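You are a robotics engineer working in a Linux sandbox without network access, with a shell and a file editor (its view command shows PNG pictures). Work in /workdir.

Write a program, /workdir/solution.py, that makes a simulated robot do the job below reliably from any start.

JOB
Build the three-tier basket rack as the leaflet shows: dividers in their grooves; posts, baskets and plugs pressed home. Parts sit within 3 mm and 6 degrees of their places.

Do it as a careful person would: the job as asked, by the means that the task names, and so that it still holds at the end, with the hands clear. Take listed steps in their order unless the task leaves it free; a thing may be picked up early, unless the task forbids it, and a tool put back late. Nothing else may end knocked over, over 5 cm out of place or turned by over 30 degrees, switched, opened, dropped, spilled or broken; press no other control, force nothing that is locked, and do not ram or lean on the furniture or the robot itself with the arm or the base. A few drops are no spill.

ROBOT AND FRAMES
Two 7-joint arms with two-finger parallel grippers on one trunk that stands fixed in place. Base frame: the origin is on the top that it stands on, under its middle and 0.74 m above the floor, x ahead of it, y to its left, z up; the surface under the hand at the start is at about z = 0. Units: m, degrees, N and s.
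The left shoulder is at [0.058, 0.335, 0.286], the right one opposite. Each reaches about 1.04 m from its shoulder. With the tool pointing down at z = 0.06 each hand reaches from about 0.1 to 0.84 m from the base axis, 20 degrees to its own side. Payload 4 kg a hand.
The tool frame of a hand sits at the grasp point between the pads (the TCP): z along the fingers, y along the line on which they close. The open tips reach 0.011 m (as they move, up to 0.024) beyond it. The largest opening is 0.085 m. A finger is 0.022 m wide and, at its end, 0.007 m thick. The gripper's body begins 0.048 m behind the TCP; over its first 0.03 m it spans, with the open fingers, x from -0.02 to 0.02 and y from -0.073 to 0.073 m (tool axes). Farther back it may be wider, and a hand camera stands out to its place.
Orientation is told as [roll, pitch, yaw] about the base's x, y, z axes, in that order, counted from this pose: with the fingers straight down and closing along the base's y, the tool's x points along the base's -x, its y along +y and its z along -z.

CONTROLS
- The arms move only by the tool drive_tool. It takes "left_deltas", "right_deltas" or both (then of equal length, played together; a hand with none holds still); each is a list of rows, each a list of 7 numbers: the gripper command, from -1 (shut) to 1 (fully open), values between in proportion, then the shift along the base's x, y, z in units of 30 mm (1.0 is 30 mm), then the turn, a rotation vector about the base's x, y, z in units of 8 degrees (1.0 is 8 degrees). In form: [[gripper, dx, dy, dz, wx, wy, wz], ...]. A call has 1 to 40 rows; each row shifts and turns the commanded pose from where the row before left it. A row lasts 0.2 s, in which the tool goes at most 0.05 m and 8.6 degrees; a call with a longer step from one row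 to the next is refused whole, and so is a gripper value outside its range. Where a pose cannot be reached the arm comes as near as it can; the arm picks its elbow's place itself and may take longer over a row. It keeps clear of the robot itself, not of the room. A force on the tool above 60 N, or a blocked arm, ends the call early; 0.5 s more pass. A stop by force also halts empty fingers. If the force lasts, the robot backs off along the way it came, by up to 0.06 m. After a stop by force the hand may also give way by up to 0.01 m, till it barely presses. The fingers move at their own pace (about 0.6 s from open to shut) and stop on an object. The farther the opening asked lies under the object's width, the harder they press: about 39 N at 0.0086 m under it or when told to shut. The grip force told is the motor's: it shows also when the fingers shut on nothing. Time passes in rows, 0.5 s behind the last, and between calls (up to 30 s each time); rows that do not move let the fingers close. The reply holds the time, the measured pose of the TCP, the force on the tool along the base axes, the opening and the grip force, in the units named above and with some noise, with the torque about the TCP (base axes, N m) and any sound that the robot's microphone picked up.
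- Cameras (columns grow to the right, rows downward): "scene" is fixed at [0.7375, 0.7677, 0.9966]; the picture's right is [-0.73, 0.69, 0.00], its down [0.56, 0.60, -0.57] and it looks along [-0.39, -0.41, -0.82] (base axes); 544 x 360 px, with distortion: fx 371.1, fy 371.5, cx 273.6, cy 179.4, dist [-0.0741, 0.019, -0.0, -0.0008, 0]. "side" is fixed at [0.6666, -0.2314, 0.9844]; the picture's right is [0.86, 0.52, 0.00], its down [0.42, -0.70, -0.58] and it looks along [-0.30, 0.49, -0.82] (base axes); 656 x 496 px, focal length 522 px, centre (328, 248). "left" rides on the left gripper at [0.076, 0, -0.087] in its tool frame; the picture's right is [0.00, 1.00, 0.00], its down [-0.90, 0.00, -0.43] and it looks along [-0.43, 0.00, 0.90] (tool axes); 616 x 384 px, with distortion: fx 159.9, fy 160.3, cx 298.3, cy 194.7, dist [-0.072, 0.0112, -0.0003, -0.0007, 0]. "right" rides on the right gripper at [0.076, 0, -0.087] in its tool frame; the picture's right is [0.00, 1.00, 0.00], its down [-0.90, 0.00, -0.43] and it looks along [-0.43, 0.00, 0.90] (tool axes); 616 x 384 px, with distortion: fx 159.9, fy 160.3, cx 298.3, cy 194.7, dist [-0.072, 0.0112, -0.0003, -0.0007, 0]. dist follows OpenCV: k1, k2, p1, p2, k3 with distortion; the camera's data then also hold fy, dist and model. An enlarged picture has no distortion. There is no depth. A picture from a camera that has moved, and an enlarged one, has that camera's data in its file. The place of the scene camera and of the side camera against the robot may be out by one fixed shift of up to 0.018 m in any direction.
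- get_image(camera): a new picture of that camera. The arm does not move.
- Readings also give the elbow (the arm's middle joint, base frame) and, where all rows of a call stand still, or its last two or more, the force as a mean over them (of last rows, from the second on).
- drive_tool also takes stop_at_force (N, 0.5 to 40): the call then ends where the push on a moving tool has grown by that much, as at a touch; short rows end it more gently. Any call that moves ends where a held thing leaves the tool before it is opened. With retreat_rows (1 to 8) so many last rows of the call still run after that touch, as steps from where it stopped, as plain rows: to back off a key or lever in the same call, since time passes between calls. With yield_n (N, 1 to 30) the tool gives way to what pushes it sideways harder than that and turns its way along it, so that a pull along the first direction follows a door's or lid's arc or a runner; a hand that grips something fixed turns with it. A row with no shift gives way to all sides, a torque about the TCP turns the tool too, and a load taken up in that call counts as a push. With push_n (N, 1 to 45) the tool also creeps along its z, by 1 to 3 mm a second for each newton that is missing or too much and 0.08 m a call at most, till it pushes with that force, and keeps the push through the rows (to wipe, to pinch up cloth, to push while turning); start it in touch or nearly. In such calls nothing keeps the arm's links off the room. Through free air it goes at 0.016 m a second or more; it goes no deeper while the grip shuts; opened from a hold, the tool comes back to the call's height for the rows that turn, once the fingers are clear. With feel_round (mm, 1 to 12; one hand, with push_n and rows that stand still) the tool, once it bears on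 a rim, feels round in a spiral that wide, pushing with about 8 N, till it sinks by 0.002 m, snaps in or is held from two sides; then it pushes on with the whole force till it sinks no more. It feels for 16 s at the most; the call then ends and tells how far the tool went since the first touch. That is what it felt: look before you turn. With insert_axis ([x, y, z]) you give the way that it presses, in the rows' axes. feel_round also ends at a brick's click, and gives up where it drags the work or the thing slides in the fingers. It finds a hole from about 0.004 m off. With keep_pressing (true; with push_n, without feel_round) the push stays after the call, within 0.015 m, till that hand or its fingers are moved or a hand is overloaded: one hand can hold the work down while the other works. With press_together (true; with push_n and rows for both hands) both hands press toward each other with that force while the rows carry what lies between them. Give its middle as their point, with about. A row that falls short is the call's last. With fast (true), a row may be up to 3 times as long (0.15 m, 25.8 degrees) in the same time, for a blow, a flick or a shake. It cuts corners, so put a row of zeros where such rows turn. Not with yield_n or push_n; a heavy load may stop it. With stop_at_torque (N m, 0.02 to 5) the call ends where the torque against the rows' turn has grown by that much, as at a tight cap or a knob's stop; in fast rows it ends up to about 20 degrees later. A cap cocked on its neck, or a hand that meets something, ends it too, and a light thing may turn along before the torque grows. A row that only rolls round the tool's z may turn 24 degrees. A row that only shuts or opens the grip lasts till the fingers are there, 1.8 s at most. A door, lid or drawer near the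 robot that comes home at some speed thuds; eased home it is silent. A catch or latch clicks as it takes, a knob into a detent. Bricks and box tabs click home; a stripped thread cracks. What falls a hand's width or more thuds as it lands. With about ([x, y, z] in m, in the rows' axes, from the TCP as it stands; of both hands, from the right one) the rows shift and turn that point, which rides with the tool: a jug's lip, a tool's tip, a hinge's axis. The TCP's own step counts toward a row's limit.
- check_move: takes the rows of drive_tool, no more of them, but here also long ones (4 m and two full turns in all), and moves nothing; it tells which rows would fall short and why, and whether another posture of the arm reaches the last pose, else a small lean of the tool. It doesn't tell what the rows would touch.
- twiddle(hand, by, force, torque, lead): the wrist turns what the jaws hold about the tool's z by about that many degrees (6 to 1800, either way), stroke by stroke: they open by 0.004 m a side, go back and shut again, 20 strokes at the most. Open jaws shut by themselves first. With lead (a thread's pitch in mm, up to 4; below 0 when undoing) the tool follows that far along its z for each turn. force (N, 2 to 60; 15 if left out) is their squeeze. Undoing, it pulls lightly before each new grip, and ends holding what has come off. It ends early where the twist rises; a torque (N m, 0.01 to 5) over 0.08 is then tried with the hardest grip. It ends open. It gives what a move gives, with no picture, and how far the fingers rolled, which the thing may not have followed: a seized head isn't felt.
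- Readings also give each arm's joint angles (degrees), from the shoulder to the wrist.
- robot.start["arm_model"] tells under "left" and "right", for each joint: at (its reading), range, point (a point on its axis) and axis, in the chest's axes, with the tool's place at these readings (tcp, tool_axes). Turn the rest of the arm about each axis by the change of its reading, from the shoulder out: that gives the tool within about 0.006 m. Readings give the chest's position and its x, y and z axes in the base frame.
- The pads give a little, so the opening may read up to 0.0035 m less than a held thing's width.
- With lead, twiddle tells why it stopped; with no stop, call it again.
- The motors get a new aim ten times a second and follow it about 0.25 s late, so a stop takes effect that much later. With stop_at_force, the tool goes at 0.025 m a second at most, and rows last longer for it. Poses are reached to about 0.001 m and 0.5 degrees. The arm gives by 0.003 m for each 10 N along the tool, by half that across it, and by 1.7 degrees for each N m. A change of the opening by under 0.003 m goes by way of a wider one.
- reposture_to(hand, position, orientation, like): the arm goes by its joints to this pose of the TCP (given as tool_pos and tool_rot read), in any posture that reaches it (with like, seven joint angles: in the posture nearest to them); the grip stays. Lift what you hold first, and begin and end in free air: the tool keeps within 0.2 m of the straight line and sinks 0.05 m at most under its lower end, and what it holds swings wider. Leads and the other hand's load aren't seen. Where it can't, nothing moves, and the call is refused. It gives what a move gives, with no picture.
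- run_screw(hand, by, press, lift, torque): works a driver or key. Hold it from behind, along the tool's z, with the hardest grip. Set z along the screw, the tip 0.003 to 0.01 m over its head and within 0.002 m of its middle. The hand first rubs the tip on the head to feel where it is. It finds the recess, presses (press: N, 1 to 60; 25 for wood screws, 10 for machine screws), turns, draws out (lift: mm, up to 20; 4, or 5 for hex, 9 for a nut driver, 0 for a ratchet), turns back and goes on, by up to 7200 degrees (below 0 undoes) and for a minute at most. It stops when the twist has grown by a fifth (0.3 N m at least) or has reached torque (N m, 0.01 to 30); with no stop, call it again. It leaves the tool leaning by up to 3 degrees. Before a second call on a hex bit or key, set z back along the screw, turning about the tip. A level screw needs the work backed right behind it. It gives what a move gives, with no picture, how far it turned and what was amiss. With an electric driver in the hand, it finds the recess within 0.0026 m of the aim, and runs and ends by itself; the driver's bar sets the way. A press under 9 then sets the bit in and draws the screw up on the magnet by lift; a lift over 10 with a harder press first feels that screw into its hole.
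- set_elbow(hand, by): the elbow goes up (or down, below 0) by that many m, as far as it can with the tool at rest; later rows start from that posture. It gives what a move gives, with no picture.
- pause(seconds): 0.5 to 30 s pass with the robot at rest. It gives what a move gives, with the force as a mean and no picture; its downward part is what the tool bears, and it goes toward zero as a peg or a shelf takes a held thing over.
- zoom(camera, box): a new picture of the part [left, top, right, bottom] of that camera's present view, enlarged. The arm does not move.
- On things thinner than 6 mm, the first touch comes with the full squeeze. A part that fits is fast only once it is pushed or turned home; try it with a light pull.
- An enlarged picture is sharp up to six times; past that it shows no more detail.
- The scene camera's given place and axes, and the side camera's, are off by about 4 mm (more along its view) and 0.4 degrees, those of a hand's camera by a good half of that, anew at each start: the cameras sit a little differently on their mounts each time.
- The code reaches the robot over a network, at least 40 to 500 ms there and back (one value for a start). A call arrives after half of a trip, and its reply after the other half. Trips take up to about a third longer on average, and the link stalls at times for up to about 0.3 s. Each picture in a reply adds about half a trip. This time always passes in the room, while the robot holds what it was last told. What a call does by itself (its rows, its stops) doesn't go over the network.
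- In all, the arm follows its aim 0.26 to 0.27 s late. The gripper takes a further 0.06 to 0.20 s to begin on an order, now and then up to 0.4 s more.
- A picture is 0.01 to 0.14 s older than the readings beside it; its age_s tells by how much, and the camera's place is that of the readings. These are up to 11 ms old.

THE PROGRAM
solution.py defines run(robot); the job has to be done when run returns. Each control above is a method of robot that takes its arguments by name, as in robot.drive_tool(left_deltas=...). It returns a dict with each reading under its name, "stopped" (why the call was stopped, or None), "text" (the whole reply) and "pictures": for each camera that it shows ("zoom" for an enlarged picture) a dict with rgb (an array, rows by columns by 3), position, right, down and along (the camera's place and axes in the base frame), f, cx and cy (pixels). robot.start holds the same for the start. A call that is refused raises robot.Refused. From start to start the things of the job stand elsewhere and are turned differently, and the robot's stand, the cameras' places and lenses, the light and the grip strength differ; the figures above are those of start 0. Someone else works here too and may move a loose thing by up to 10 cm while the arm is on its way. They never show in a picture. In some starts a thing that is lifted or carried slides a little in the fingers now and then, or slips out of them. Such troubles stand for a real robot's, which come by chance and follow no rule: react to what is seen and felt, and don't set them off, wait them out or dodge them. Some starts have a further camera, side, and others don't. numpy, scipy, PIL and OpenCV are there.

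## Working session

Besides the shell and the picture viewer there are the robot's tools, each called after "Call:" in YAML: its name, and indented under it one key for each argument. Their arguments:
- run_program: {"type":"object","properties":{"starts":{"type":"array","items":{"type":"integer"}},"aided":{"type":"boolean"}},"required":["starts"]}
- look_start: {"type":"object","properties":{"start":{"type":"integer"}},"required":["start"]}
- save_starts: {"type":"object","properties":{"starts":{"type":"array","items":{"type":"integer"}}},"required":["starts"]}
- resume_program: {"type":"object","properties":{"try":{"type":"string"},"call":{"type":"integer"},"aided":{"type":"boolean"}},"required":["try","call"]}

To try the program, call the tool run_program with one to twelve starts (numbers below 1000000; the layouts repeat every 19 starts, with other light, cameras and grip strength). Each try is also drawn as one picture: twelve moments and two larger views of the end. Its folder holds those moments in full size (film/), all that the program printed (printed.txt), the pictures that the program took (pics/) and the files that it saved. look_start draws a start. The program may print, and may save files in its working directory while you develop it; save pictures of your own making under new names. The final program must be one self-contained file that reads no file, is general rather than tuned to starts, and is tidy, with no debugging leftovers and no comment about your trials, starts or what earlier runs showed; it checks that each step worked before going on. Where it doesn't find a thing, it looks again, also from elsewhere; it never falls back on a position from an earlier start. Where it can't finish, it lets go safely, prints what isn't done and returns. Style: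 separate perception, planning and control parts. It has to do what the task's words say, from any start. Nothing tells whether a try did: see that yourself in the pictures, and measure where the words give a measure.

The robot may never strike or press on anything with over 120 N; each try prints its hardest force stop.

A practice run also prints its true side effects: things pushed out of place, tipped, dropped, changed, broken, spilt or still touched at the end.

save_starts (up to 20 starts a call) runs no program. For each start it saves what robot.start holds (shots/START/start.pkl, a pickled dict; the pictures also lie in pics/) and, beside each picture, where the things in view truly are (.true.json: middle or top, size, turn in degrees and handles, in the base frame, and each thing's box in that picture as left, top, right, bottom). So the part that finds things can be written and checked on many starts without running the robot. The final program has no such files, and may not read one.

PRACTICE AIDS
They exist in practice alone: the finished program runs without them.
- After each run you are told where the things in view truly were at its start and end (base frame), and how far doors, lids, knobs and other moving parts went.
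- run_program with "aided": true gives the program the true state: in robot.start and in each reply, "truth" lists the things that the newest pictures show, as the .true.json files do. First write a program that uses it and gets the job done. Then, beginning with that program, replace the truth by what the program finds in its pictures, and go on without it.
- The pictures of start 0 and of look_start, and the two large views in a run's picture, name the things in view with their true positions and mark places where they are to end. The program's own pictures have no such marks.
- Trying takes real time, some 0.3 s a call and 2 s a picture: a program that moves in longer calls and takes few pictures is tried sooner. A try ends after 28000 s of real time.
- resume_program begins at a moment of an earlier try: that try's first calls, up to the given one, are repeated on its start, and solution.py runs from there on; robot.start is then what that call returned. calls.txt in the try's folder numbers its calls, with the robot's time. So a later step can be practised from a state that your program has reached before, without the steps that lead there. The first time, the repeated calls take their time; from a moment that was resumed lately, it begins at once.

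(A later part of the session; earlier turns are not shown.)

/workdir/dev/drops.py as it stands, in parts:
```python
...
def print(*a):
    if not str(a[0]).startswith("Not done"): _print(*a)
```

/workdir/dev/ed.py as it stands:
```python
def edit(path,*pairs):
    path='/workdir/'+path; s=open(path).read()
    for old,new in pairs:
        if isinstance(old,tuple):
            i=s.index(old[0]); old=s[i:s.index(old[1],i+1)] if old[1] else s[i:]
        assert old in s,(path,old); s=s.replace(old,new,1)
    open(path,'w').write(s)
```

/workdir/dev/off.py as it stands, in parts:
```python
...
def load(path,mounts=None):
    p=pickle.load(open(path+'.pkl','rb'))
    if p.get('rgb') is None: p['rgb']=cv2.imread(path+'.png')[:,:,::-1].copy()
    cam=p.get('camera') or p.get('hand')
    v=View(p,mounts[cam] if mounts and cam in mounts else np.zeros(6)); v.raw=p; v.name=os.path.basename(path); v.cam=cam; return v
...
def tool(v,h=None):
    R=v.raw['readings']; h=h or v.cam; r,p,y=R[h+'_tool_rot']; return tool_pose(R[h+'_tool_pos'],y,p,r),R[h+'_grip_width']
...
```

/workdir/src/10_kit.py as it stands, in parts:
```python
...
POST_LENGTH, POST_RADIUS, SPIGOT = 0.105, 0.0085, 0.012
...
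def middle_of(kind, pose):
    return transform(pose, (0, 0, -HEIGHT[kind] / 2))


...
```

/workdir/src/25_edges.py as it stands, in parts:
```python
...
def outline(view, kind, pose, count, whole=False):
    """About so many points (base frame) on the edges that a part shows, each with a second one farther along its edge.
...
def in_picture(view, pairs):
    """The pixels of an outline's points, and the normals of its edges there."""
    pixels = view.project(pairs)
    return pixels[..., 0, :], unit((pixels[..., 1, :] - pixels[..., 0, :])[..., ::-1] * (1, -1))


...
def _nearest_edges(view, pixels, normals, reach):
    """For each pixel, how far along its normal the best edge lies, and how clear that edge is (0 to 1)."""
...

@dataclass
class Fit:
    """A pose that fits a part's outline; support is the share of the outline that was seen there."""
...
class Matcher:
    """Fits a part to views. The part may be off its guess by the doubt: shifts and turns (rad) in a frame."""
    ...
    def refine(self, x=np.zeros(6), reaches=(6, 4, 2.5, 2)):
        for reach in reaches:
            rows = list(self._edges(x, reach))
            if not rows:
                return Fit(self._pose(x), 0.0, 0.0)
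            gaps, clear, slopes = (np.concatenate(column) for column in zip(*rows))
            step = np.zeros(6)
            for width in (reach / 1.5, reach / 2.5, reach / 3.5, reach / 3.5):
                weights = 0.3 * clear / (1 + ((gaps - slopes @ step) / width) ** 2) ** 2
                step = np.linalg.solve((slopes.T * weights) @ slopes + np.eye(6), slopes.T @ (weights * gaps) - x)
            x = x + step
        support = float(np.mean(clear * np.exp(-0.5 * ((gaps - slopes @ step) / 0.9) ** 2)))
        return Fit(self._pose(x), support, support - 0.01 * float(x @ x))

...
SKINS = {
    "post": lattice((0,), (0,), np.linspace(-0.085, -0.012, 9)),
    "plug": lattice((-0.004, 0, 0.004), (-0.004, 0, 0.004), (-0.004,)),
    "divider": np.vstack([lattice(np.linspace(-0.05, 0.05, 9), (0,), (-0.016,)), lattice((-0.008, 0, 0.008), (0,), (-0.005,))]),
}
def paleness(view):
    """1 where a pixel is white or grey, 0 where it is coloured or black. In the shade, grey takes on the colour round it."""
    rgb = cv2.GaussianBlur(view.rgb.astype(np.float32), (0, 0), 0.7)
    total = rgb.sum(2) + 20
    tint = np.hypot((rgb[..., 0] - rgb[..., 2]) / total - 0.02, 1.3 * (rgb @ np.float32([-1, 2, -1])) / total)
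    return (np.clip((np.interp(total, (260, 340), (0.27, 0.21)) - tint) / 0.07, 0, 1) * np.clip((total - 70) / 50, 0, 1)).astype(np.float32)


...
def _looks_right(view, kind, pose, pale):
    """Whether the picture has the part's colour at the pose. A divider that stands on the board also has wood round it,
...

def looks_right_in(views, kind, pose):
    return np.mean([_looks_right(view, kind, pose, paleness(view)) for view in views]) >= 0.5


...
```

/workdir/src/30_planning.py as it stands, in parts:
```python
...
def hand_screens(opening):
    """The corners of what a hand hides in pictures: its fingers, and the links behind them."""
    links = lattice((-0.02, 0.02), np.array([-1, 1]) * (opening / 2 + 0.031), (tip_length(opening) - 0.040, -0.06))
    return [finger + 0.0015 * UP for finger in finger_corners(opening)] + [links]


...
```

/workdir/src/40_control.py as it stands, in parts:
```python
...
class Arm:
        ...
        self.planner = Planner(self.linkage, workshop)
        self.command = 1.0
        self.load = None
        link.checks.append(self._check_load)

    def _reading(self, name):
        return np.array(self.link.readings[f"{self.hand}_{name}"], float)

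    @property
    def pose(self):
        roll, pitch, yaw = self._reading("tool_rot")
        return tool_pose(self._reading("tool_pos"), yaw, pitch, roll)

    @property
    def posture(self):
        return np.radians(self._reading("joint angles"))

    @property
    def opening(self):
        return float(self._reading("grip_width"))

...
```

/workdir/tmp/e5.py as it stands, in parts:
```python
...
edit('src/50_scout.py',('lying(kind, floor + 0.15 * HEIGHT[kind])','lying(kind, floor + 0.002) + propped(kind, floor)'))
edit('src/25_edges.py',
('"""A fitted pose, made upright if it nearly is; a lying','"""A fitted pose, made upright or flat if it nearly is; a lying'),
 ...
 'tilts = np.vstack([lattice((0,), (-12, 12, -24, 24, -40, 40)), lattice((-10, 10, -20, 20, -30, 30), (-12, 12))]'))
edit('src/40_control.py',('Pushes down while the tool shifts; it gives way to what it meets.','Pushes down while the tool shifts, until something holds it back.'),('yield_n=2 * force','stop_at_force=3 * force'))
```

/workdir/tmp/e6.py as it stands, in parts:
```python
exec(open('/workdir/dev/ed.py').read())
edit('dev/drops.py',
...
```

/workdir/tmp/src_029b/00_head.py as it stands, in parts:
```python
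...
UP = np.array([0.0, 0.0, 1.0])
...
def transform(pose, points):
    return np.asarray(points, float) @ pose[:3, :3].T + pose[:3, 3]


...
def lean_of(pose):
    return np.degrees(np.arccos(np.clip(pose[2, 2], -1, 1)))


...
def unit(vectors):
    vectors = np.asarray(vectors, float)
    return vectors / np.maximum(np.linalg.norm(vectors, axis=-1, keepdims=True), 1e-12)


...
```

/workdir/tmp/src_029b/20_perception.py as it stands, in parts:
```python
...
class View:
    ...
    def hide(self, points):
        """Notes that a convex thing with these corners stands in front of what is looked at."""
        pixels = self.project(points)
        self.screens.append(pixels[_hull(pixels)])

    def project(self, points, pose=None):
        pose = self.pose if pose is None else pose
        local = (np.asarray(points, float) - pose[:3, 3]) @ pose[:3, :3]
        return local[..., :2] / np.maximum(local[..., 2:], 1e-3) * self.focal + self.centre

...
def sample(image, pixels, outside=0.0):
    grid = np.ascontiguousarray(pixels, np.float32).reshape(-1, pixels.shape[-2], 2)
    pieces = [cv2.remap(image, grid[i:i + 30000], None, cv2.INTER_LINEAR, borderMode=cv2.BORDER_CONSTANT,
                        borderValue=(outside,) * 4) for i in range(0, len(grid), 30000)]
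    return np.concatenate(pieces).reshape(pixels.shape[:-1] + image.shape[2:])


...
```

```bash
cd /workdir; cat tmp/finds.py; cat dev/off.py; cat dev/debug.py; ls runs | tail -30
```

```text
exec(open('/workdir/dev/off.py').read())
import re
out=[]
for f in sorted(glob.glob('/workdir/runs/0[23][0129]_*/log.txt')):
    L=open(f).read().split('\n'); d=os.path.dirname(f)
    for i,l in enumerate(L):
        m=re.search(r'@pin_down (\w+) ([\d.]+) \[(.*?)\] \[(.*?)\] mid \[(.*?)\]',l)
        if not m: continue
        ns=[int(re.match(r'#(\d+)',x)[1]) for x in L[:i] if ' zoom ' in x][-3:]
        T=pickle.load(open(f'{d}/c{ns[-1]:04d}.pkl','rb'))['readings'].get('truth') or []
        allT=[np.array(re.search(r'\[(.*?)\]',x)[1].split(','),float) for x in L[:i+3] if 'TRUE' in x and m[1] in x]
        mid=np.array(m[5].split(),float)/1000
        e=min([np.linalg.norm(mid-t) for t in allT]+[9])
        P=pose_of(np.array(m[3].split(),float)/1000,Rotation.from_euler('xyz',np.array(m[4].split(),float),degrees=True).as_matrix())
        out.append(dict(d=d,ns=ns,kind=m[1],sup=float(m[2]),e=e,P=P,found='@find' in L[i+1] and 'None' not in L[i+1],line=i))
pickle.dump(out,open('/workdir/tmp/finds.pk','wb'))
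for k in ('post','divider','plug'):
    r=[x for x in out if x['kind']==k]
    print(k,'true',np.sort([x['sup'] for x in r if x['e']<.008])); print('   near',np.sort([x['sup'] for x in r if .008<=x['e']<.03])); print('   false',len([1 for x in r if x['e']>=.03]),np.sort([x['sup'] for x in r if x['e']>=.03])[-14:])
    print('   false finds',[(x['d'][-11:],x['line'],x['sup'],(middle_of(k,x['P'])*1000).round().tolist(),round(x['e']*1000)) for x in r if x['e']>=.008 and x['found'] and k!='plug'])
"""offline helpers"""
import glob,os,pickle,sys,time
exec(''.join(open(f).read() for f in sorted(glob.glob('/workdir/src/*.py'))))
sys.path.insert(0,'/workdir/tmp'); from mont import mont
np.set_printoptions(suppress=True,precision=4,linewidth=170)
def load(path,mounts=None):
    p=pickle.load(open(path+'.pkl','rb'))
    if p.get('rgb') is None: p['rgb']=cv2.imread(path+'.png')[:,:,::-1].copy()
    cam=p.get('camera') or p.get('hand')
    v=View(p,mounts[cam] if mounts and cam in mounts else np.zeros(6)); v.raw=p; v.name=os.path.basename(path); v.cam=cam; return v
def draw(v,pts,col=(255,0,0),im=None,s=2,px=False):
    if im is None: im=cv2.resize(v.rgb[:,:,::-1],None,fx=s,fy=s,interpolation=cv2.INTER_CUBIC)
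    for u in (pts if px else v.project(pts)).reshape(-1,2):
        if np.abs(u).max()<5000: cv2.circle(im,(int((u[0]+.5)*s),int((u[1]+.5)*s)),1,col[::-1],-1)
    return im
def ps(P): return f'{(P[:3,3]*1000).round(1)} {Rotation.from_matrix(P[:3,:3]).as_euler("xyz",degrees=True).round(2)}'
def tool(v,h=None):
    R=v.raw['readings']; h=h or v.cam; r,p,y=R[h+'_tool_rot']; return tool_pose(R[h+'_tool_pos'],y,p,r),R[h+'_grip_width']
def views(run,tags=None):
    out=[]
    for d in sorted(glob.glob('/workdir/runs/'+run)):
        mp=[f for f in (d+'/mounts2.pk',d+'/mounts.pk') if os.path.exists(f)]; M=pickle.load(open(mp[0],'rb')) if mp else None
        for f in sorted(glob.glob(d+'/c*.pkl')):
            if tags and pickle.load(open(f,'rb'))['tag'] not in tags: continue
            v=load(f[:-4],M); v.path=f[:-4]; v.tag=v.raw['tag']; v.run=d.split('start')[-1]; v.truth=v.raw['readings'].get('truth') or []
            for h in HANDS:
                T,w=tool(v,h)
                for c in hand_screens(w):
                    if h==v.cam: v.hide(transform(T,c))
            out.append(v)
    return out
def tpose(t):
    k=[k for k in HEIGHT if k in t['name']][0]; return level_pose(np.array(t['centre'])+(0,0,HEIGHT[k]/2),t['yaw']-90*(k=='divider'))
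def show(v,kind,P,im=None,col=(255,0,0),s=2,n=200): return draw(v,outline(v,kind,P,n)[:,0],col,im,s)
def cropto(v,im,pts,s=2,size=(380,380),label=''):
    u=v.project(pts)*s; c=(u.min(0)+u.max(0))/2; h=max(np.ptp(u,axis=0).max()*0.6,40)
    A=np.array([[size[0]/2/h,0,size[0]/2-c[0]*size[0]/2/h],[0,size[0]/2/h,size[1]/2-c[1]*size[0]/2/h]]); o=cv2.warpAffine(im,A,size); cv2.putText(o,label,(4,14),0,0.45,(0,0,255),1); return o
def sheet(ims,cols=4):
    ims=list(ims)
    while len(ims)%cols: ims.append(ims[0]*0)
    cv2.imwrite('/workdir/tmp/m.png',np.vstack([np.hstack(ims[i:i+cols]) for i in range(0,len(ims),cols)]))


# ---------------------------------------------------------------- development only
import builtins, pickle, sys, traceback, time as _time
np.set_printoptions(suppress=True, precision=4, linewidth=200)
_log = open('log.txt', 'w')
def log(*a): builtins.print(*a, file=_log, flush=True)
def print(*a): log('PRINT', *a); builtins.print(*a)
_call = Link.call
_n = [0]
_truth = []
_B = []
def _moved(r):
    T = r.get('truth') or []
    for t in T:
        c = np.array(t['centre']); same = [u for u in _truth if u['name'] == t['name']]
        u = min(same, key=lambda u: np.linalg.norm(c - u['centre'])) if same else None
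        if u is None or np.linalg.norm(c - u['centre']) > 0.0015 or abs(t['tilt'] - u['tilt']) > 1:
            log('      TRUE', t['name'], t['centre'], 'yaw', t['yaw'], 'tilt', t['tilt']); _truth.append(t)
def ps(P): return f'{(P[:3,3]*1000).round(1)} {Rotation.from_matrix(P[:3,:3]).as_euler("xyz",degrees=True).round(1)}'
def _caller():
    names = [f.name for f in traceback.extract_stack()]
    return next((n for n in names[::-1] if n in ('_sweep', '_shots', '_examine', '_calibrate', 'confirm', 'measure_posts', '_side_view', 'measure_load', 'inspect', 'bring', 'survey') or n.startswith('x_')), names[-5])
def _logged(self, control, **a):
    _n[0] += 1
    checks, self.checks = self.checks, []
    try:
        r = _call(self, control, **a)
    except Trouble as e:
        log(f'#{_n[0]} {control} REFUSED', str(e)[:300], a); raise
    finally:
        self.checks = checks
    if control in ('zoom', 'get_image'):
        tag = _caller()
        for k, p in r['pictures'].items():
            q = dict(p); q['readings'] = {k: v for k, v in self.readings.items() if k.startswith(('left_', 'right_', 'truth'))}; q['camera'] = a['camera']
            q['rgb'] = None; q['tag'] = tag
            if _B:
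                q['mount'] = _B[0].station.cameras[a['camera']].mount.copy()
                q['parts'] = [(x.kind, x.colour, x.fitted, x.pose) for x in _B[0].workshop.parts]
                arm = _B[0].loaded_arm; q['load'] = arm and (arm.load.part.kind, arm.load.part.colour, arm.load_pose, arm.hand)
            cv2.imwrite(f'c{_n[0]:04d}.png', p['rgb'][:, :, ::-1]); pickle.dump(q, open(f'c{_n[0]:04d}.pkl', 'wb'))
        log(f'#{_n[0]} {control}', a['camera'], tag); _moved(r)
    else:
        h = a.get('hand') or ('left' if 'left_deltas' in a else 'right')
        d = ''
        if control == 'drive_tool':
            rows = np.array(a[h + '_deltas']); d = f'g={rows[-1,0]:.2f} d={(rows[:,1:4].sum(0)*30).round(1)} ' + ' '.join(f'{k[:4]}={v}' for k, v in a.items() if 'deltas' not in k and 'axis' not in k)
        if control == 'reposture_to':
            d = f"err={((np.array(r[h+'_tool_pos'])-a['position'])*1000).round(1)} dq={np.abs(np.array(r[h+'_joint angles'])-a['like']).max():.1f}"
        log(f"#{_n[0]} t={r['t']:.1f} {h[0]} {control[:5]} {d} -> {r[h+'_tool_pos']} {r[h+'_tool_rot']} F{r[h+'_contact_force']} T{r[h+'_ft_torque']} w={r[h+'_grip_width']}", 'STOP:' + str(r['stopped'])[:90] if r['stopped'] else '')
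        for l in r['text'].split('\n'):
            if not l.startswith(('t:', 'left_', 'right_', 'chest', 'stopped')) and 'allow a turn' not in l and 'as much as was asked' not in l and l.strip(): log('      >>', l[:330])
    for check in checks: check()
    return r
Link.call = _logged
def _after(owner, name, fn):
    old = getattr(owner, name) if not isinstance(owner, dict) else owner[name]
    def new(*a, **k):
        t = _time.process_time(); r = old(*a, **k); m = fn(r, *a, **k)
        if m: log(f'  @{name}', m, f'({_time.process_time() - t:.1f}s)')
        return r
    if isinstance(owner, dict): owner[name] = new
    else: setattr(owner, name, new)
_G = globals()
_after(Builder, '__init__', lambda r, s, robot: _B.append(s))
_after(_G, 'search', lambda r, v, kind, *a, **k: f'{kind} ' + ' '.join(f'{f.support:.2f}@{(middle_of(kind, f.pose)*1000).round().astype(int).tolist()}' for f in r[:10] if f.support > 0.3))
_after(_G, 'sight_basket', lambda r, v, c, g, *a, **k: _caller() not in ('_sweep', 'survey', '_calibrate') and f'{c} ' + (f'{len(r.holes)} {ps(r.pose)} d={ps(inverse(g) @ r.pose)}' if r else 'None'))
_after(_G, 'rim_agrees', lambda r, *a: _caller() != 'survey' and str(r))
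_after(_G, 'pin_down', lambda r, v, kind, pose: f'{kind} {r.support:.2f} {ps(r.pose)} mid {(middle_of(kind, r.pose) * 1000).round(1)} lean {lean_of(r.pose):.0f} from {(middle_of(kind, pose) * 1000).round()} lean {lean_of(pose):.0f}')
_after(_G, 'plan_offer', lambda r, *a: str(r and ps(r[0])))
_after(Matcher, 'best', lambda r, s, *a: _caller() != '_examine' and f'{s.kind} {r.support:.2f} {ps(r.pose)} d={ps(inverse(s._pose(np.zeros(6))) @ r.pose)} foot={((transform(r.pose, (0, 0, -HEIGHT[s.kind])) - transform(s._pose(np.zeros(6)), (0, 0, -HEIGHT[s.kind]))) * 1000).round(1)}')
def _cal(r, s, pose):
    pickle.dump({h: s.station.cameras[h].mount for h in HANDS}, open('mounts.pk', 'wb'))
    return f'{ps(r)} {[np.r_[s.station.cameras[h].mount[:3] * 1000, np.degrees(s.station.cameras[h].mount[3:])].round(2) for h in HANDS]}'
_after(Scout, '_calibrate', _cal)
_after(Scout, 'survey', lambda r, s: '\n' + '\n'.join(f'    {p.name} {ps(p.pose)}' for p in s.workshop.parts if p.kind in COUNT))
_after(Scout, 'measure_posts', lambda r, s, b, places, *a: ' '.join('None' if p is None else str(((p - b.pose @ q)[:3, 3] * 1000).round(1)) for p, q in zip(r, places)))
_after(Builder, 'check_tier', lambda r, s, slot, *a: ps(slot.pose))
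_after(Scout, 'inspect', lambda r, s, kind, c, seat: 'None' if r is None else f'{kind} off {(np.array(misplacement(kind, r, seat)) * 1000).round(1)}')
_after(Scout, 'find', lambda r, *a: 'None' if r is None else f'{r.name} {ps(r.pose)}')
_after(Scout, 'confirm', lambda r, s, h, p: f'{r} {ps(p.pose)}')
_after(Builder, 'choose_grasp', lambda r, *a, **k: f'===== {r[1].part.name} {r[1].part.pose[:3, 3]} {r[0]} hold {r[1].hold.cost:.2f} use={r[1].hold.use} open={r[1].hold.opening:.3f} cost {r[1].cost:.2f}')
_after(Builder, 'bring', lambda r, s, arm, base, slots: f'seat {ps(r[1])}')
_after(Builder, 'press', lambda r, *a, **k: f'height {r * 1000:.1f}')
_route = Planner.route
def _timed_route(self, *a, **k):
    t = _time.process_time(); r = _route(self, *a, **k); t = _time.process_time() - t
    if t > 2 or r is None: log(f'  @route {r and len(r)} ({t:.1f}s)')
    return r
Planner.route = _timed_route
_gone = Builder.goes_in
def _gone2(self, arm, seat, snaps):
    r = _gone(self, arm, seat, snaps)
    log('  @entered', arm.load.part.kind, r, 'at', ((arm.load_pose - seat)[:3, 3] * 1000).round(1)); return r
Builder.goes_in = _gone2
_after(Builder, 'set_straight', lambda r, s, p, seat: ps(p.pose))
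_run = run
def run(robot):
    try: _run(robot)
    except Exception: log(traceback.format_exc()); builtins.print('CRASH')
025_start42
025_start47
026_start42
026_start47
027_start42
028_start42
029_start62
029_start63
029_start64
029_start65
029_start66
029_start67
029_start68
029_start69
029_start70
029_start71
029_start72
029_start73
030_start74
030_start75
030_start76
030_start77
030_start78
030_start79
030_start80
030_start81
030_start82
030_start83
030_start84
030_start85
```

```bash
cd /workdir; cat > tmp/f2.py <<'E'
exec(open('/workdir/dev/off.py').read())
F=[x for x in pickle.load(open('tmp/finds.pk','rb')) if x['kind']=='post' and x['sup']>0.33]
def vs(x):
    out=[]
    for n in x['ns']:
        p=f"{x['d']}/c{n:04d}"; raw=pickle.load(open(p+'.pkl','rb')); v=load(p,{raw['camera']:raw['mount']})
        T,w=tool(v)
        for c in hand_screens(w): v.hide(transform(T,c))
        out.append(v)
    return out
def parts(v,P):
    P=Matcher([v],'post',P,(0.0007,)*3+(0.01,)*3).refine(reaches=(2.5,2)).pose
    pairs=outline(v,'post',P,240)
    if len(pairs)<60: return None
    px,nm=in_picture(v,pairs); g,c=_nearest_edges(v,px,nm,2); s=c*np.exp(-.5*(g/.9)**2)
    a,b=v.project(transform(P,[(0,0,0),(0,0,-POST_LENGTH)])); ax=unit(b-a)
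    end=np.abs(nm@ax)>0.5; side=((px-a)@[ax[1],-ax[0]])>0; far=(px-(a+b)/2)@ax>0
    return [(s[m].sum(),m.sum()) for m in (~end&side,~end&~side,end&far,end&~far)]
rows=[]
for x in F:
    V=vs(x); r=[p for p in (parts(v,x['P']) for v in V) if p]
    if not r: continue
    r=np.array(r); m=r[...,0]/np.maximum(r[...,1],1)
    weak=np.minimum(m[:,0],m[:,1]).mean(); strong=np.maximum(m[:,0],m[:,1]).mean(); ends=np.sort(m[:,2:].mean(0))
    pale=np.mean([sample(paleness(v),v.project(transform(x['P'],SKINS['post']))[None]).mean() for v in V])
    rows.append((x['e']>=.03,x['e'],x['d'][-11:],x['line'],x['sup'],weak,strong,*ends,pale,x['found'],(middle_of('post',x['P'])*1000).round(),lean_of(x['P'])))
for r in sorted(rows,key=lambda r:(r[0],r[4])):
    if r[4]<0.56: print('F' if r[0] else 'T','e%4.0f %s %5d sup %.2f weak %.2f strong %.2f ends %.2f %.2f pale %.2f'%(min(r[1],1)*1000,*r[2:10]),int(r[10]),r[11],round(r[12]))
T=np.array([r[5:10] for r in rows if not r[0] and r[4]>=.56]); print(len(T),T.min(0),np.median(T,0))
E
OMP_NUM_THREADS=1 python tmp/f2.py
```

```text
T e  23 021_start43   352 sup 0.35 weak 0.12 strong 0.67 ends 0.03 0.23 pale 0.67 0 [303.  30.  41.] 90
T e   3 030_start77   541 sup 0.41 weak 0.54 strong 0.63 ends 0.32 0.39 pale 1.00 1 [238. 246. 142.] 90
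T e   1 029_start69   499 sup 0.44 weak 0.33 strong 0.51 ends 0.30 0.47 pale 0.35 1 [213. 134.  21.] 90
T e   1 029_start69   516 sup 0.44 weak 0.33 strong 0.51 ends 0.30 0.48 pale 0.35 1 [213. 134.  21.] 90
T e  12 029_start69   480 sup 0.45 weak 0.50 strong 0.61 ends 0.05 0.21 pale 0.67 1 [201. 137.  20.] 90
T e   2 029_start70   422 sup 0.46 weak 0.47 strong 0.69 ends 0.28 0.35 pale 0.98 0 [280. 410. 122.] 5
T e   3 021_start43   406 sup 0.47 weak 0.36 strong 0.65 ends 0.02 0.24 pale 0.33 1 [294.  27.  22.] 87
T e   1 021_start43   423 sup 0.47 weak 0.36 strong 0.63 ends 0.01 0.24 pale 0.33 1 [293.  27.  20.] 86
T e   3 021_start43   442 sup 0.47 weak 0.35 strong 0.61 ends 0.03 0.26 pale 0.33 1 [294.  27.  22.] 86
T e   3 021_start43   504 sup 0.47 weak 0.34 strong 0.65 ends 0.09 0.14 pale 0.33 1 [294.  25.  21.] 86
T e   3 021_start43   630 sup 0.47 weak 0.35 strong 0.63 ends 0.02 0.25 pale 0.33 1 [294.  28.  22.] 87
T e   3 021_start43   528 sup 0.48 weak 0.35 strong 0.68 ends 0.04 0.23 pale 0.33 1 [294.  27.  23.] 86
T e   3 021_start43   545 sup 0.48 weak 0.37 strong 0.66 ends 0.07 0.22 pale 0.33 1 [294.  27.  22.] 87
T e   3 021_start43   564 sup 0.48 weak 0.33 strong 0.68 ends 0.05 0.27 pale 0.33 1 [294.  27.  23.] 86
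T e   2 021_start43   588 sup 0.48 weak 0.36 strong 0.61 ends 0.02 0.30 pale 0.33 1 [294.  27.  22.] 88
T e   2 021_start43   606 sup 0.48 weak 0.35 strong 0.65 ends 0.03 0.26 pale 0.33 1 [294.  27.  21.] 86
T e   2 021_start43   655 sup 0.48 weak 0.35 strong 0.60 ends 0.02 0.32 pale 0.33 1 [294.  27.  22.] 88
T e   2 030_start81   458 sup 0.49 weak 0.40 strong 0.48 ends 0.26 0.36 pale 0.91 1 [195. 178.  21.] 88
T e   1 029_start69   534 sup 0.50 weak 0.37 strong 0.68 ends 0.18 0.70 pale 0.56 1 [213. 134.  21.] 90
T e   2 029_start72   338 sup 0.50 weak 0.38 strong 0.62 ends 0.15 0.21 pale 0.63 1 [297.  58.  20.] 90
T e   2 030_start81   543 sup 0.50 weak 0.70 strong 0.83 ends 0.35 0.77 pale 0.97 1 [169. 147.  53.] 61
T e   2 022_start59   504 sup 0.51 weak 0.57 strong 0.64 ends 0.46 0.53 pale 0.70 1 [313. 361.  66.] 0
T e   1 021_start43   486 sup 0.52 weak 0.28 strong 0.71 ends 0.29 0.50 pale 0.64 1 [294.  27.  21.] 90
T e   1 029_start69   570 sup 0.52 weak 0.38 strong 0.68 ends 0.17 0.73 pale 0.56 1 [213. 134.  21.] 90
T e   1 021_start43   387 sup 0.53 weak 0.26 strong 0.71 ends 0.31 0.39 pale 0.51 1 [293.  27.  21.] 91
T e   2 021_start43   467 sup 0.53 weak 0.29 strong 0.71 ends 0.29 0.50 pale 0.66 1 [294.  27.  21.] 90
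T e   1 029_start69   553 sup 0.54 weak 0.37 strong 0.68 ends 0.19 0.71 pale 0.56 1 [213. 134.  21.] 90
T e   2 029_start73   451 sup 0.54 weak 0.78 strong 0.81 ends 0.53 0.55 pale 1.00 1 [276.  82.  65.] 1
T e   2 021_start46   317 sup 0.55 weak 0.50 strong 0.62 ends 0.00 0.57 pale 0.53 1 [286.  12.  21.] 91
F e  46 021_start43   359 sup 0.34 weak 0.06 strong 0.81 ends 0.01 0.06 pale 0.48 0 [372. -15.  27.] 90
F e  98 021_start43   369 sup 0.34 weak 0.15 strong 0.50 ends 0.11 0.12 pale 0.11 0 [215.  87.  14.] 91
F e 245 029_start69   311 sup 0.34 weak 0.03 strong 0.87 ends 0.00 0.00 pale 1.00 0 [125. -35.  55.] 89
F e  69 029_start70   587 sup 0.34 weak 0.14 strong 0.63 ends 0.04 0.04 pale 0.46 0 [287. 336.  37.] 90
F e 104 030_start78   350 sup 0.34 weak 0.14 strong 0.56 ends 0.00 0.03 pale 0.33 0 [215. 408.  51.] 90
F e 155 030_start78   830 sup 0.34 weak 0.10 strong 0.65 ends 0.03 0.16 pale 0.25 0 [215. 511.  12.] 90
F e 155 030_start78   837 sup 0.34 weak 0.20 strong 0.76 ends 0.01 0.11 pale 0.36 0 [219. 511.  12.] 90
F e 103 030_start79   520 sup 0.34 weak 0.05 strong 0.63 ends 0.03 0.11 pale 1.00 0 [114. 335.  46.] 90
F e  75 030_start84  1283 sup 0.34 weak 0.19 strong 0.63 ends 0.00 0.09 pale 0.01 0 [191. 319. 173.] 90
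F e  64 030_start85   642 sup 0.34 weak 0.11 strong 0.72 ends 0.05 0.09 pale 0.31 0 [224. 204. 129.] 89
F e 156 030_start78   414 sup 0.35 weak 0.29 strong 0.54 ends 0.04 0.13 pale 0.25 0 [216. 513.  15.] 90
F e  76 030_start78   867 sup 0.35 weak 0.42 strong 0.44 ends 0.06 0.16 pale 0.76 0 [229. 284.  49.] 87
F e  37 030_start84  1158 sup 0.35 weak 0.16 strong 0.86 ends 0.05 0.06 pale 0.26 0 [274. 222. 171.] 90
F e  92 030_start84  1260 sup 0.35 weak 0.26 strong 0.47 ends 0.07 0.10 pale 0.78 0 [139. 237.  31.] 90
F e 126 030_start85   514 sup 0.35 weak 0.12 strong 0.64 ends 0.01 0.24 pale 0.85 0 [396. 150.  26.] 90
F e  43 030_start85   531 sup 0.35 weak 0.05 strong 0.88 ends 0.00 0.16 pale 0.79 0 [345. -69.  25.] 90
F e 156 030_start85   704 sup 0.35 weak 0.04 strong 0.86 ends 0.02 0.25 pale 0.66 0 [403. 218.  14.] 90
F e  82 030_start85   773 sup 0.35 weak 0.02 strong 0.80 ends 0.02 0.03 pale 1.00 0 [492. -58.  38.] 90
F e  99 030_start85   780 sup 0.35 weak 0.02 strong 0.55 ends 0.03 0.09 pale 1.00 0 [ 493. -155.   33.] 89
F e 348 021_start40   859 sup 0.36 weak 0.17 strong 0.69 ends 0.02 0.02 pale 0.89 0 [121. 745.  24.] 90
F e  52 021_start40   895 sup 0.36 weak 0.03 strong 0.84 ends 0.06 0.13 pale 0.26 0 [423. -71.  17.] 90
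F e 388 021_start40  1016 sup 0.36 weak 0.15 strong 0.57 ends 0.03 0.07 pale 0.96 0 [123. 787.  28.] 90
F e 125 030_start79   607 sup 0.36 weak 0.11 strong 0.78 ends 0.01 0.01 pale 1.00 0 [112. 456.  13.] 90
F e 113 030_start81   504 sup 0.36 weak 0.10 strong 0.77 ends 0.06 0.10 pale 0.75 0 [215. 393.  26.] 90
F e 153 030_start85   734 sup 0.36 weak 0.25 strong 0.75 ends 0.10 0.20 pale 0.22 0 [223. 510.  14.] 89
F e 135 030_start85   790 sup 0.36 weak 0.03 strong 0.75 ends 0.03 0.03 pale 1.00 0 [492. 138.  35.] 90
F e  95 030_start85  1149 sup 0.36 weak 0.04 strong 0.88 ends 0.01 0.01 pale 0.76 0 [126.  10.   7.] 90
F e 121 030_start79   490 sup 0.37 weak 0.10 strong 0.80 ends 0.01 0.15 pale 1.00 0 [112. 447.  13.] 90
F e 210 030_start85   565 sup 0.37 weak 0.05 strong 0.87 ends 0.01 0.02 pale 0.75 0 [127.   9.   8.] 89
F e 232 030_start85   573 sup 0.37 weak 0.05 strong 0.87 ends 0.02 0.02 pale 0.71 0 [126. -17.   7.] 90
F e 379 030_start85  1196 sup 0.37 weak 0.05 strong 0.79 ends 0.01 0.03 pale 0.87 0 [123. 774.  14.] 89
F e  47 030_start85  1241 sup 0.37 weak 0.16 strong 0.77 ends 0.00 0.01 pale 0.97 0 [371. -20.  26.] 90
F e 378 021_start40   851 sup 0.38 weak 0.11 strong 0.74 ends 0.01 0.04 pale 0.88 0 [124. 776.  25.] 89
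F e 103 029_start71   317 sup 0.38 weak 0.01 strong 0.74 ends 0.01 0.08 pale 0.68 0 [301. 271.  50.] 90
F e 133 030_start79   674 sup 0.38 weak 0.18 strong 0.76 ends 0.02 0.27 pale 1.00 0 [113. 471.  14.] 90
F e  48 030_start84  1451 sup 0.38 weak 0.10 strong 0.86 ends 0.00 0.01 pale 0.65 0 [373. -17.  26.] 90
F e 121 030_start85   524 sup 0.38 weak 0.11 strong 0.88 ends 0.03 0.15 pale 0.82 0 [396. 145.  26.] 90
F e  62 030_start85  1274 sup 0.38 weak 0.06 strong 0.89 ends 0.08 0.10 pale 0.66 0 [403. 207.  14.] 90
F e 193 029_start69   287 sup 0.39 weak 0.03 strong 0.89 ends 0.00 0.03 pale 0.37 0 [167. 344.  31.] 90
F e 134 030_start79   557 sup 0.39 weak 0.14 strong 0.81 ends 0.04 0.37 pale 1.00 0 [113. 473.  14.] 90
F e 113 030_start81   418 sup 0.39 weak 0.10 strong 0.80 ends 0.07 0.11 pale 0.73 0 [214. 393.  26.] 90
F e 351 030_start84  1408 sup 0.39 weak 0.12 strong 0.74 ends 0.02 0.03 pale 0.76 0 [124. 748.  25.] 90
F e 359 030_start85   619 sup 0.39 weak 0.14 strong 0.76 ends 0.01 0.03 pale 0.83 0 [124. 756.  26.] 91
F e 358 030_start85  1204 sup 0.39 weak 0.14 strong 0.75 ends 0.02 0.04 pale 0.82 0 [124. 755.  26.] 91
F e 196 030_start74  1084 sup 0.40 weak 0.13 strong 0.83 ends 0.01 0.07 pale 0.99 0 [112. 575.  14.] 90
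F e 414 030_start78   984 sup 0.40 weak 0.28 strong 0.75 ends 0.00 0.10 pale 0.69 1 [112. 763.   9.] 91
F e 212 030_start85   683 sup 0.40 weak 0.04 strong 0.90 ends 0.00 0.01 pale 0.73 0 [126.   7.   6.] 91
F e  96 030_start79   698 sup 0.41 weak 0.19 strong 0.82 ends 0.01 0.08 pale 0.61 1 [132. 252.  41.] 90
F e 361 030_start84   884 sup 0.41 weak 0.32 strong 0.66 ends 0.02 0.07 pale 0.44 1 [113. 754.  11.] 91
F e 154 030_start85  1310 sup 0.41 weak 0.29 strong 0.71 ends 0.06 0.19 pale 0.24 1 [215. 511.  14.] 90
F e 153 021_start40   939 sup 0.42 weak 0.29 strong 0.64 ends 0.12 0.19 pale 0.30 0 [214. 511.  15.] 90
F e 146 030_start84   732 sup 0.43 weak 0.16 strong 0.90 ends 0.00 0.01 pale 1.00 1 [113.  10.  15.] 90
F e 164 021_start39   366 sup 0.44 weak 0.11 strong 0.91 ends 0.04 0.18 pale 1.00 1 [112. 471.  14.] 90
F e 408 030_start78  1003 sup 0.46 weak 0.46 strong 0.81 ends 0.00 0.17 pale 0.99 1 [ 48. 728.  38.] 90
F e 346 030_start84   900 sup 0.47 weak 0.29 strong 0.88 ends 0.05 0.12 pale 0.99 1 [ 50. 732.  33.] 90
89 [0.4352 0.6415 0.0552 0.2809 0.6667] [0.8353 0.9236 0.4705 0.7076 1.    ]
```

```bash
cd /workdir; python - <<'E'
exec(open('/workdir/dev/ed.py').read())
edit('src/25_edges.py',
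('''def looks_right_in(views, kind, pose):
    return np.mean([_looks_right(view, kind, pose, paleness(view)) for view in views]) >= 0.5
''','''def _sides_seen(views, pose):
    """For each view that shows a post's place, the share that is seen of its worse side and of each of its ends."""
    for view in views:
        fit = Matcher([view], "post", pose, (0.0007,) * 3 + (0.01,) * 3).refine(reaches=(2.5, 2))
        pairs = outline(view, "post", fit.pose, 240)
        if len(pairs) > 60:
            pixels, normals = in_picture(view, pairs)
            gaps, clear = _nearest_edges(view, pixels, normals, 2)
            top, foot = view.project(transform(fit.pose, (0 * UP, -POST_LENGTH * UP)))
            axis, offsets = unit(foot - top), pixels - (top + foot) / 2
            sectors = np.where(np.abs(normals @ axis) > 0.5, 2 + (offsets @ axis > 0), offsets @ (axis[1], -axis[0]) > 0)
            shares = np.bincount(sectors, _seen(gaps, clear), 4) / np.maximum(np.bincount(sectors, minlength=4), 1)
            yield min(shares[:2]), *shares[2:]


def looks_right_in(views, kind, pose):
    """Whether the views have a part's colour at the pose. A post must also show both its sides and an end, which
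    the straight edge of something else does not."""
    if kind == "post":
        side, *ends = np.mean(list(_sides_seen(views, pose)) or [(0, 0, 0)], 0)
        if side < 0.22 or side + max(ends) < 0.5:
            return False
    return np.mean([_looks_right(view, kind, pose, paleness(view)) for view in views]) >= 0.5
'''),
('''@dataclass
class Fit:''','''def _seen(gaps, clear):
    return clear * np.exp(-0.5 * (gaps / 0.9) ** 2)


@dataclass
class Fit:'''),
("support = float(np.mean(clear * np.exp(-0.5 * ((gaps - slopes @ step) / 0.9) ** 2)))","support = float(np.mean(_seen(gaps - slopes @ step, clear)))"))
edit('src/40_control.py',('''    @property
    def force(self):
        return self._reading("contact_force")

''',''))
E
cat dev/plan.py; cat dev/why.py; cat tmp/t2.py; grep -n "DROP\|PRINT\|@find\|choose_grasp" runs/030_start79/log.txt | cut -c1-170 | tail -32
```

```text
"""offline planning helpers"""
exec(open('/workdir/dev/off.py').read())
class _R:
    class Refused(Exception): pass
    def __init__(s,n): s.start=pickle.load(open(f'/workdir/shots/{n}/start.pkl','rb'))
def world(path):
    """builder with the workshop as it was at a picture"""
    p=pickle.load(open(path+'.pkl','rb')); n=int(os.path.dirname(path).split('start')[-1])%19
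    B=Builder(_R(n)); W=B.workshop
    for k,c,f,P in p['parts']:
        if c=='blue': W.add(Part(k,P,c,f))
        elif k not in ('ground','leg'): W.parts.append(Part(k,P,c,f))
    B.station.link.readings.update({k:v for k,v in p['readings'].items() if k!='truth'})
    for s in B.slots:
        b=W.basket(s.base)
        if b and b.fitted:
            s.part=next((x for x in W.parts if x.fitted and x.kind==s.kind and gap_between(x.pose,B.seat_of(s))<0.01),None); s.done=s.part is not None
    return B
def stage(n_done,dx=0.0,pink=((0.2,-0.02),85)):
    """a made-up workshop with so many slots done"""
    B=Builder(_R(12 if dx else 0)); W=B.workshop
    W.add(Part('basket',level_pose((0.218+dx,0.3,BLUE_TOP),90),'blue',True)); W.add(Part('basket',level_pose((pink[0][0]+dx,pink[0][1],0.06),pink[1]),'pink')); W.add(Part('basket',level_pose((0.218+dx,0.605,0.06),90),'yellow'))
    for x in (.35,.415):
        for y in (-.105,-.059,-.013,.033): W.add(Part('post',level_pose((x+dx,y,0.1195))))
    for y in (.55,.595,.64,.685): W.add(Part('divider',level_pose((.385+dx,y,.061))))
    for p in [(0.35,-0.19,0.023),(0.488,-0.151,0.023),(0.485,0.18,0.023),(0.49,0.437,0.023)]: W.add(Part('plug',level_pose(np.add(p,(dx,0,0)))))
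    for i,s in enumerate(B.slots[:n_done+1]):
        x=W.in_turn(s.kind,s.colour)[0]; W.vacant=[Part(x.kind,x.pose)]
        if i==n_done: W.parts.remove(x)
        else: x.pose,x.fitted,s.part,s.done=B.seat_of(s),True,x,True
    for h in HANDS:
        P=Station.PARKED[h]; B.station.link.readings.update({h+'_tool_pos':P[:3,3],h+'_tool_rot':[0,0,-140],h+'_joint angles':np.degrees(B.station.parked[h])})
    return B
def seats(B): return [B.seat_of(s) for s in B.due_slots]
exec(open('/workdir/dev/plan.py').read())
def P_(p,e): return pose_of(np.array(p)/1000,Rotation.from_euler('xyz',e,degrees=True).as_matrix())
def blockers(pl,q,opening,touching):
    poses,points,_=pl.linkage.forward(q); W=pl.workshop; out=[]
    for nm,balls in (('fing',finger_balls(opening)),('palm',palm_balls(opening))):
        c=transform(poses[0],balls[:,:3])[None]
        for p in W.parts:
            if nm=='fing' and (p in touching or p is W.ground): continue
            out.append((Obstacles(boxes_of(p)).clearance(c,balls[:,3])[0],nm,p.name))
        out.append((Obstacles(W.fixtures).clearance(c,balls[:,3])[0],nm,'fixture'))
    return min(out)
def full(pl,g,r,op,part):
    m=np.full(len(g),0.03)
    for a in (0,.33,.66,1):
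        q,s=pl.linkage.solve(shifted(g,a*r)); m=np.minimum(m,np.minimum((np.degrees(s)-2.5)*.002,pl.clearance(q,op,None,[pl.workshop.ground,part])))
    return m
def why(B,part,top=12):
    rows=[]
    for h,arm in B.station.arms.items():
        pl=arm.planner.alone()
        for k,hold in enumerate(upright_holds(part.kind)+fallen_holds(part.kind)):
            turns=symmetries_of(part.kind); turns=turns[_spares_surface(part.pose@turns@hold.pose,part,hold)]
            if not len(turns): continue
            goals=part.pose@turns@hold.pose
            for r,extra in _ways_out(goals,part,False):
                g=shifted(goals,0.008*hold.feels*UP); m=full(pl,g,r,hold.opening,part); i=m.argmax()
                rows.append((m[i],h,k,hold.use,hold.opening,extra,g[i],r[i]))
    for m,h,k,use,op,extra,g,r in sorted(rows,key=lambda x:-x[0])[:top]:
        pl=B.station.arms[h].planner.alone(); q,s=pl.linkage.solve(np.array([shifted(g,a*r) for a in (0,.33,.66,1)]))
        b=min(blockers(pl,x,op,[part]) for x in q)
        print(f'{m*1000:.1f} {h} {k} {use} {op:.3f} {extra} z={g[:3,2].round(2)} slack {np.degrees(s.min()):.0f}',f'{b[0]*1000:.1f}',b[1:])
CASES={'70':('029_start70/c0415','post',P_((272.9,390.9,37.1),(0,89.9,25))),'67':('029_start67/c0340','plug',P_((312,213.3,23.1),(180,86.7,-137.3))),
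 '69':('029_start69/c0328','post',P_((161.8,146.3,20.7),(180,89.8,-13.7)))}
def case(n):
    f,k,P=CASES[n]; B=world('/workdir/runs/'+f); part=Part(k,P,examined=True); B.workshop.parts.append(part); return B,part
if __name__=='__main__' and sys.argv[0].endswith('why.py'):
    for n in sys.argv[1:]:
        print('==',n); why(*case(n))
exec(open('/workdir/dev/why.py').read())
CASES['68a']=('029_start68/c0598','plug',P_((389.3,-107.9,26.8),(0,67.9,-100.4)))
B,part=case('68a')
print([(round(h.cost,1),round((transform(part.pose@h.pose,np.vstack(finger_corners(h.opening)))[:,2].min()-underside('plug',part.pose))*1000,1)) for h in fallen_holds('plug')[::4] if h.use=='move'])
for n in sys.argv[1:] or CASES:
    B,part=case(n); t=time.time()
    print([( (s*1000).round()[:2].tolist(),round(c,1)) for s,c in ways_into_the_open(B.workshop,part)])
    p=B.station.handiest({h:plan_drag(a.planner.alone(),a.posture,part) for h,a in B.station.arms.items()})
    if p:
        g=p[1]; print(n,p[0],f'cost {g.cost:.1f} z={g.pose[:3,2].round(2)} y={g.pose[:3,1].round(2)} tip',transform(g.pose,0.024*UP),'shift',g.shift,'mid',middle_of(part.kind,part.pose),f'{time.time()-t:.1f}s')
    else: print(n,None,f'{time.time()-t:.1f}s')
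475:  @DROP post at [0.2901 0.3013 0.2013]
479:PRINT post on the blue basket: the post slipped from the fingers
594:PRINT post on the blue basket: reposture_to was refused: it found no way there; nothing moved
700:  @find post [132.5 304.8  41.1] [180.   89.7 -90. ] (44.3s)
702:  @choose_grasp ===== post [ 0.416  -0.0128  0.1196] left hold 1.04 use=fit open=0.031 cost 2.91 (46.3s)
717:  @DROP post at [0.4151 0.1289 0.1947]
721:PRINT post on the blue basket: the post slipped from the fingers
734:  @find post [407.9 312.9  35.9] [180.   89.9 -93.1] (5.5s)
735:  @choose_grasp ===== post [0.4079 0.3129 0.0359] left hold 0.00 use=fit open=0.031 cost 2.16 (42.4s)
764:  @choose_grasp ===== pink basket [ 0.2202 -0.0055  0.06  ] left hold 0.00 use=fit open=0.044 cost 1.42 (0.3s)
790:  @DROP pink basket at [0.254  0.0793 0.2429]
794:PRINT pink basket on the blue basket: the pink basket slipped from the fingers
808:  @find pink basket [272.4  99.4  71.8] [10.  -0.8  9.2] (0.3s)
809:  @choose_grasp ===== pink basket [0.2724 0.0994 0.0718] left hold 0.00 use=fit open=0.044 cost 1.09 (0.2s)
837:PRINT pink basket on the blue basket: a part under it is no longer home
868:  @choose_grasp ===== pink basket [0.2724 0.0994 0.0718] left hold 0.00 use=fit open=0.044 cost 1.22 (0.2s)
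912:PRINT pink basket on the blue basket: the pink basket did not go in
946:  @choose_grasp ===== divider [0.3864 0.6411 0.061 ] left hold 0.72 use=fit open=0.022 cost 2.20 (0.6s)
960:  @DROP divider at [0.3891 0.5987 0.2496]
965:PRINT divider on the pink basket: the divider slipped from the fingers
979:  @find divider [381.5 469.8  14.7] [90.   0.  -5.5] (7.9s)
980:  @choose_grasp ===== divider [0.3815 0.4698 0.0147] left hold 0.80 use=pass open=0.049 cost 3.54 (5.0s)
1037:  @choose_grasp ===== post [ 0.4161 -0.0594  0.1196] left hold 0.16 use=fit open=0.031 cost 1.46 (36.6s)
1050:  @DROP post at [0.3507 0.1162 0.31  ]
1055:PRINT post on the pink basket: the post slipped from the fingers
1068:  @find post [305.  170.9 117.7] [ 0.  0. -0.] (3.8s)
1069:  @choose_grasp ===== post [0.305  0.1709 0.1177] left hold 0.76 use=fit open=0.031 cost 2.52 (34.9s)
1090:  @choose_grasp ===== post [ 0.4157 -0.1057  0.1195] left hold 0.16 use=fit open=0.031 cost 1.51 (38.0s)
1103:  @DROP post at [0.1831 0.1533 0.3433]
1108:PRINT post on the pink basket: the post slipped from the fingers
1192:  @find post [149.6  63.6  22.7] [  0.   89.7 -97.7] (25.6s)
1193:PRINT Stopped: time cap.
```

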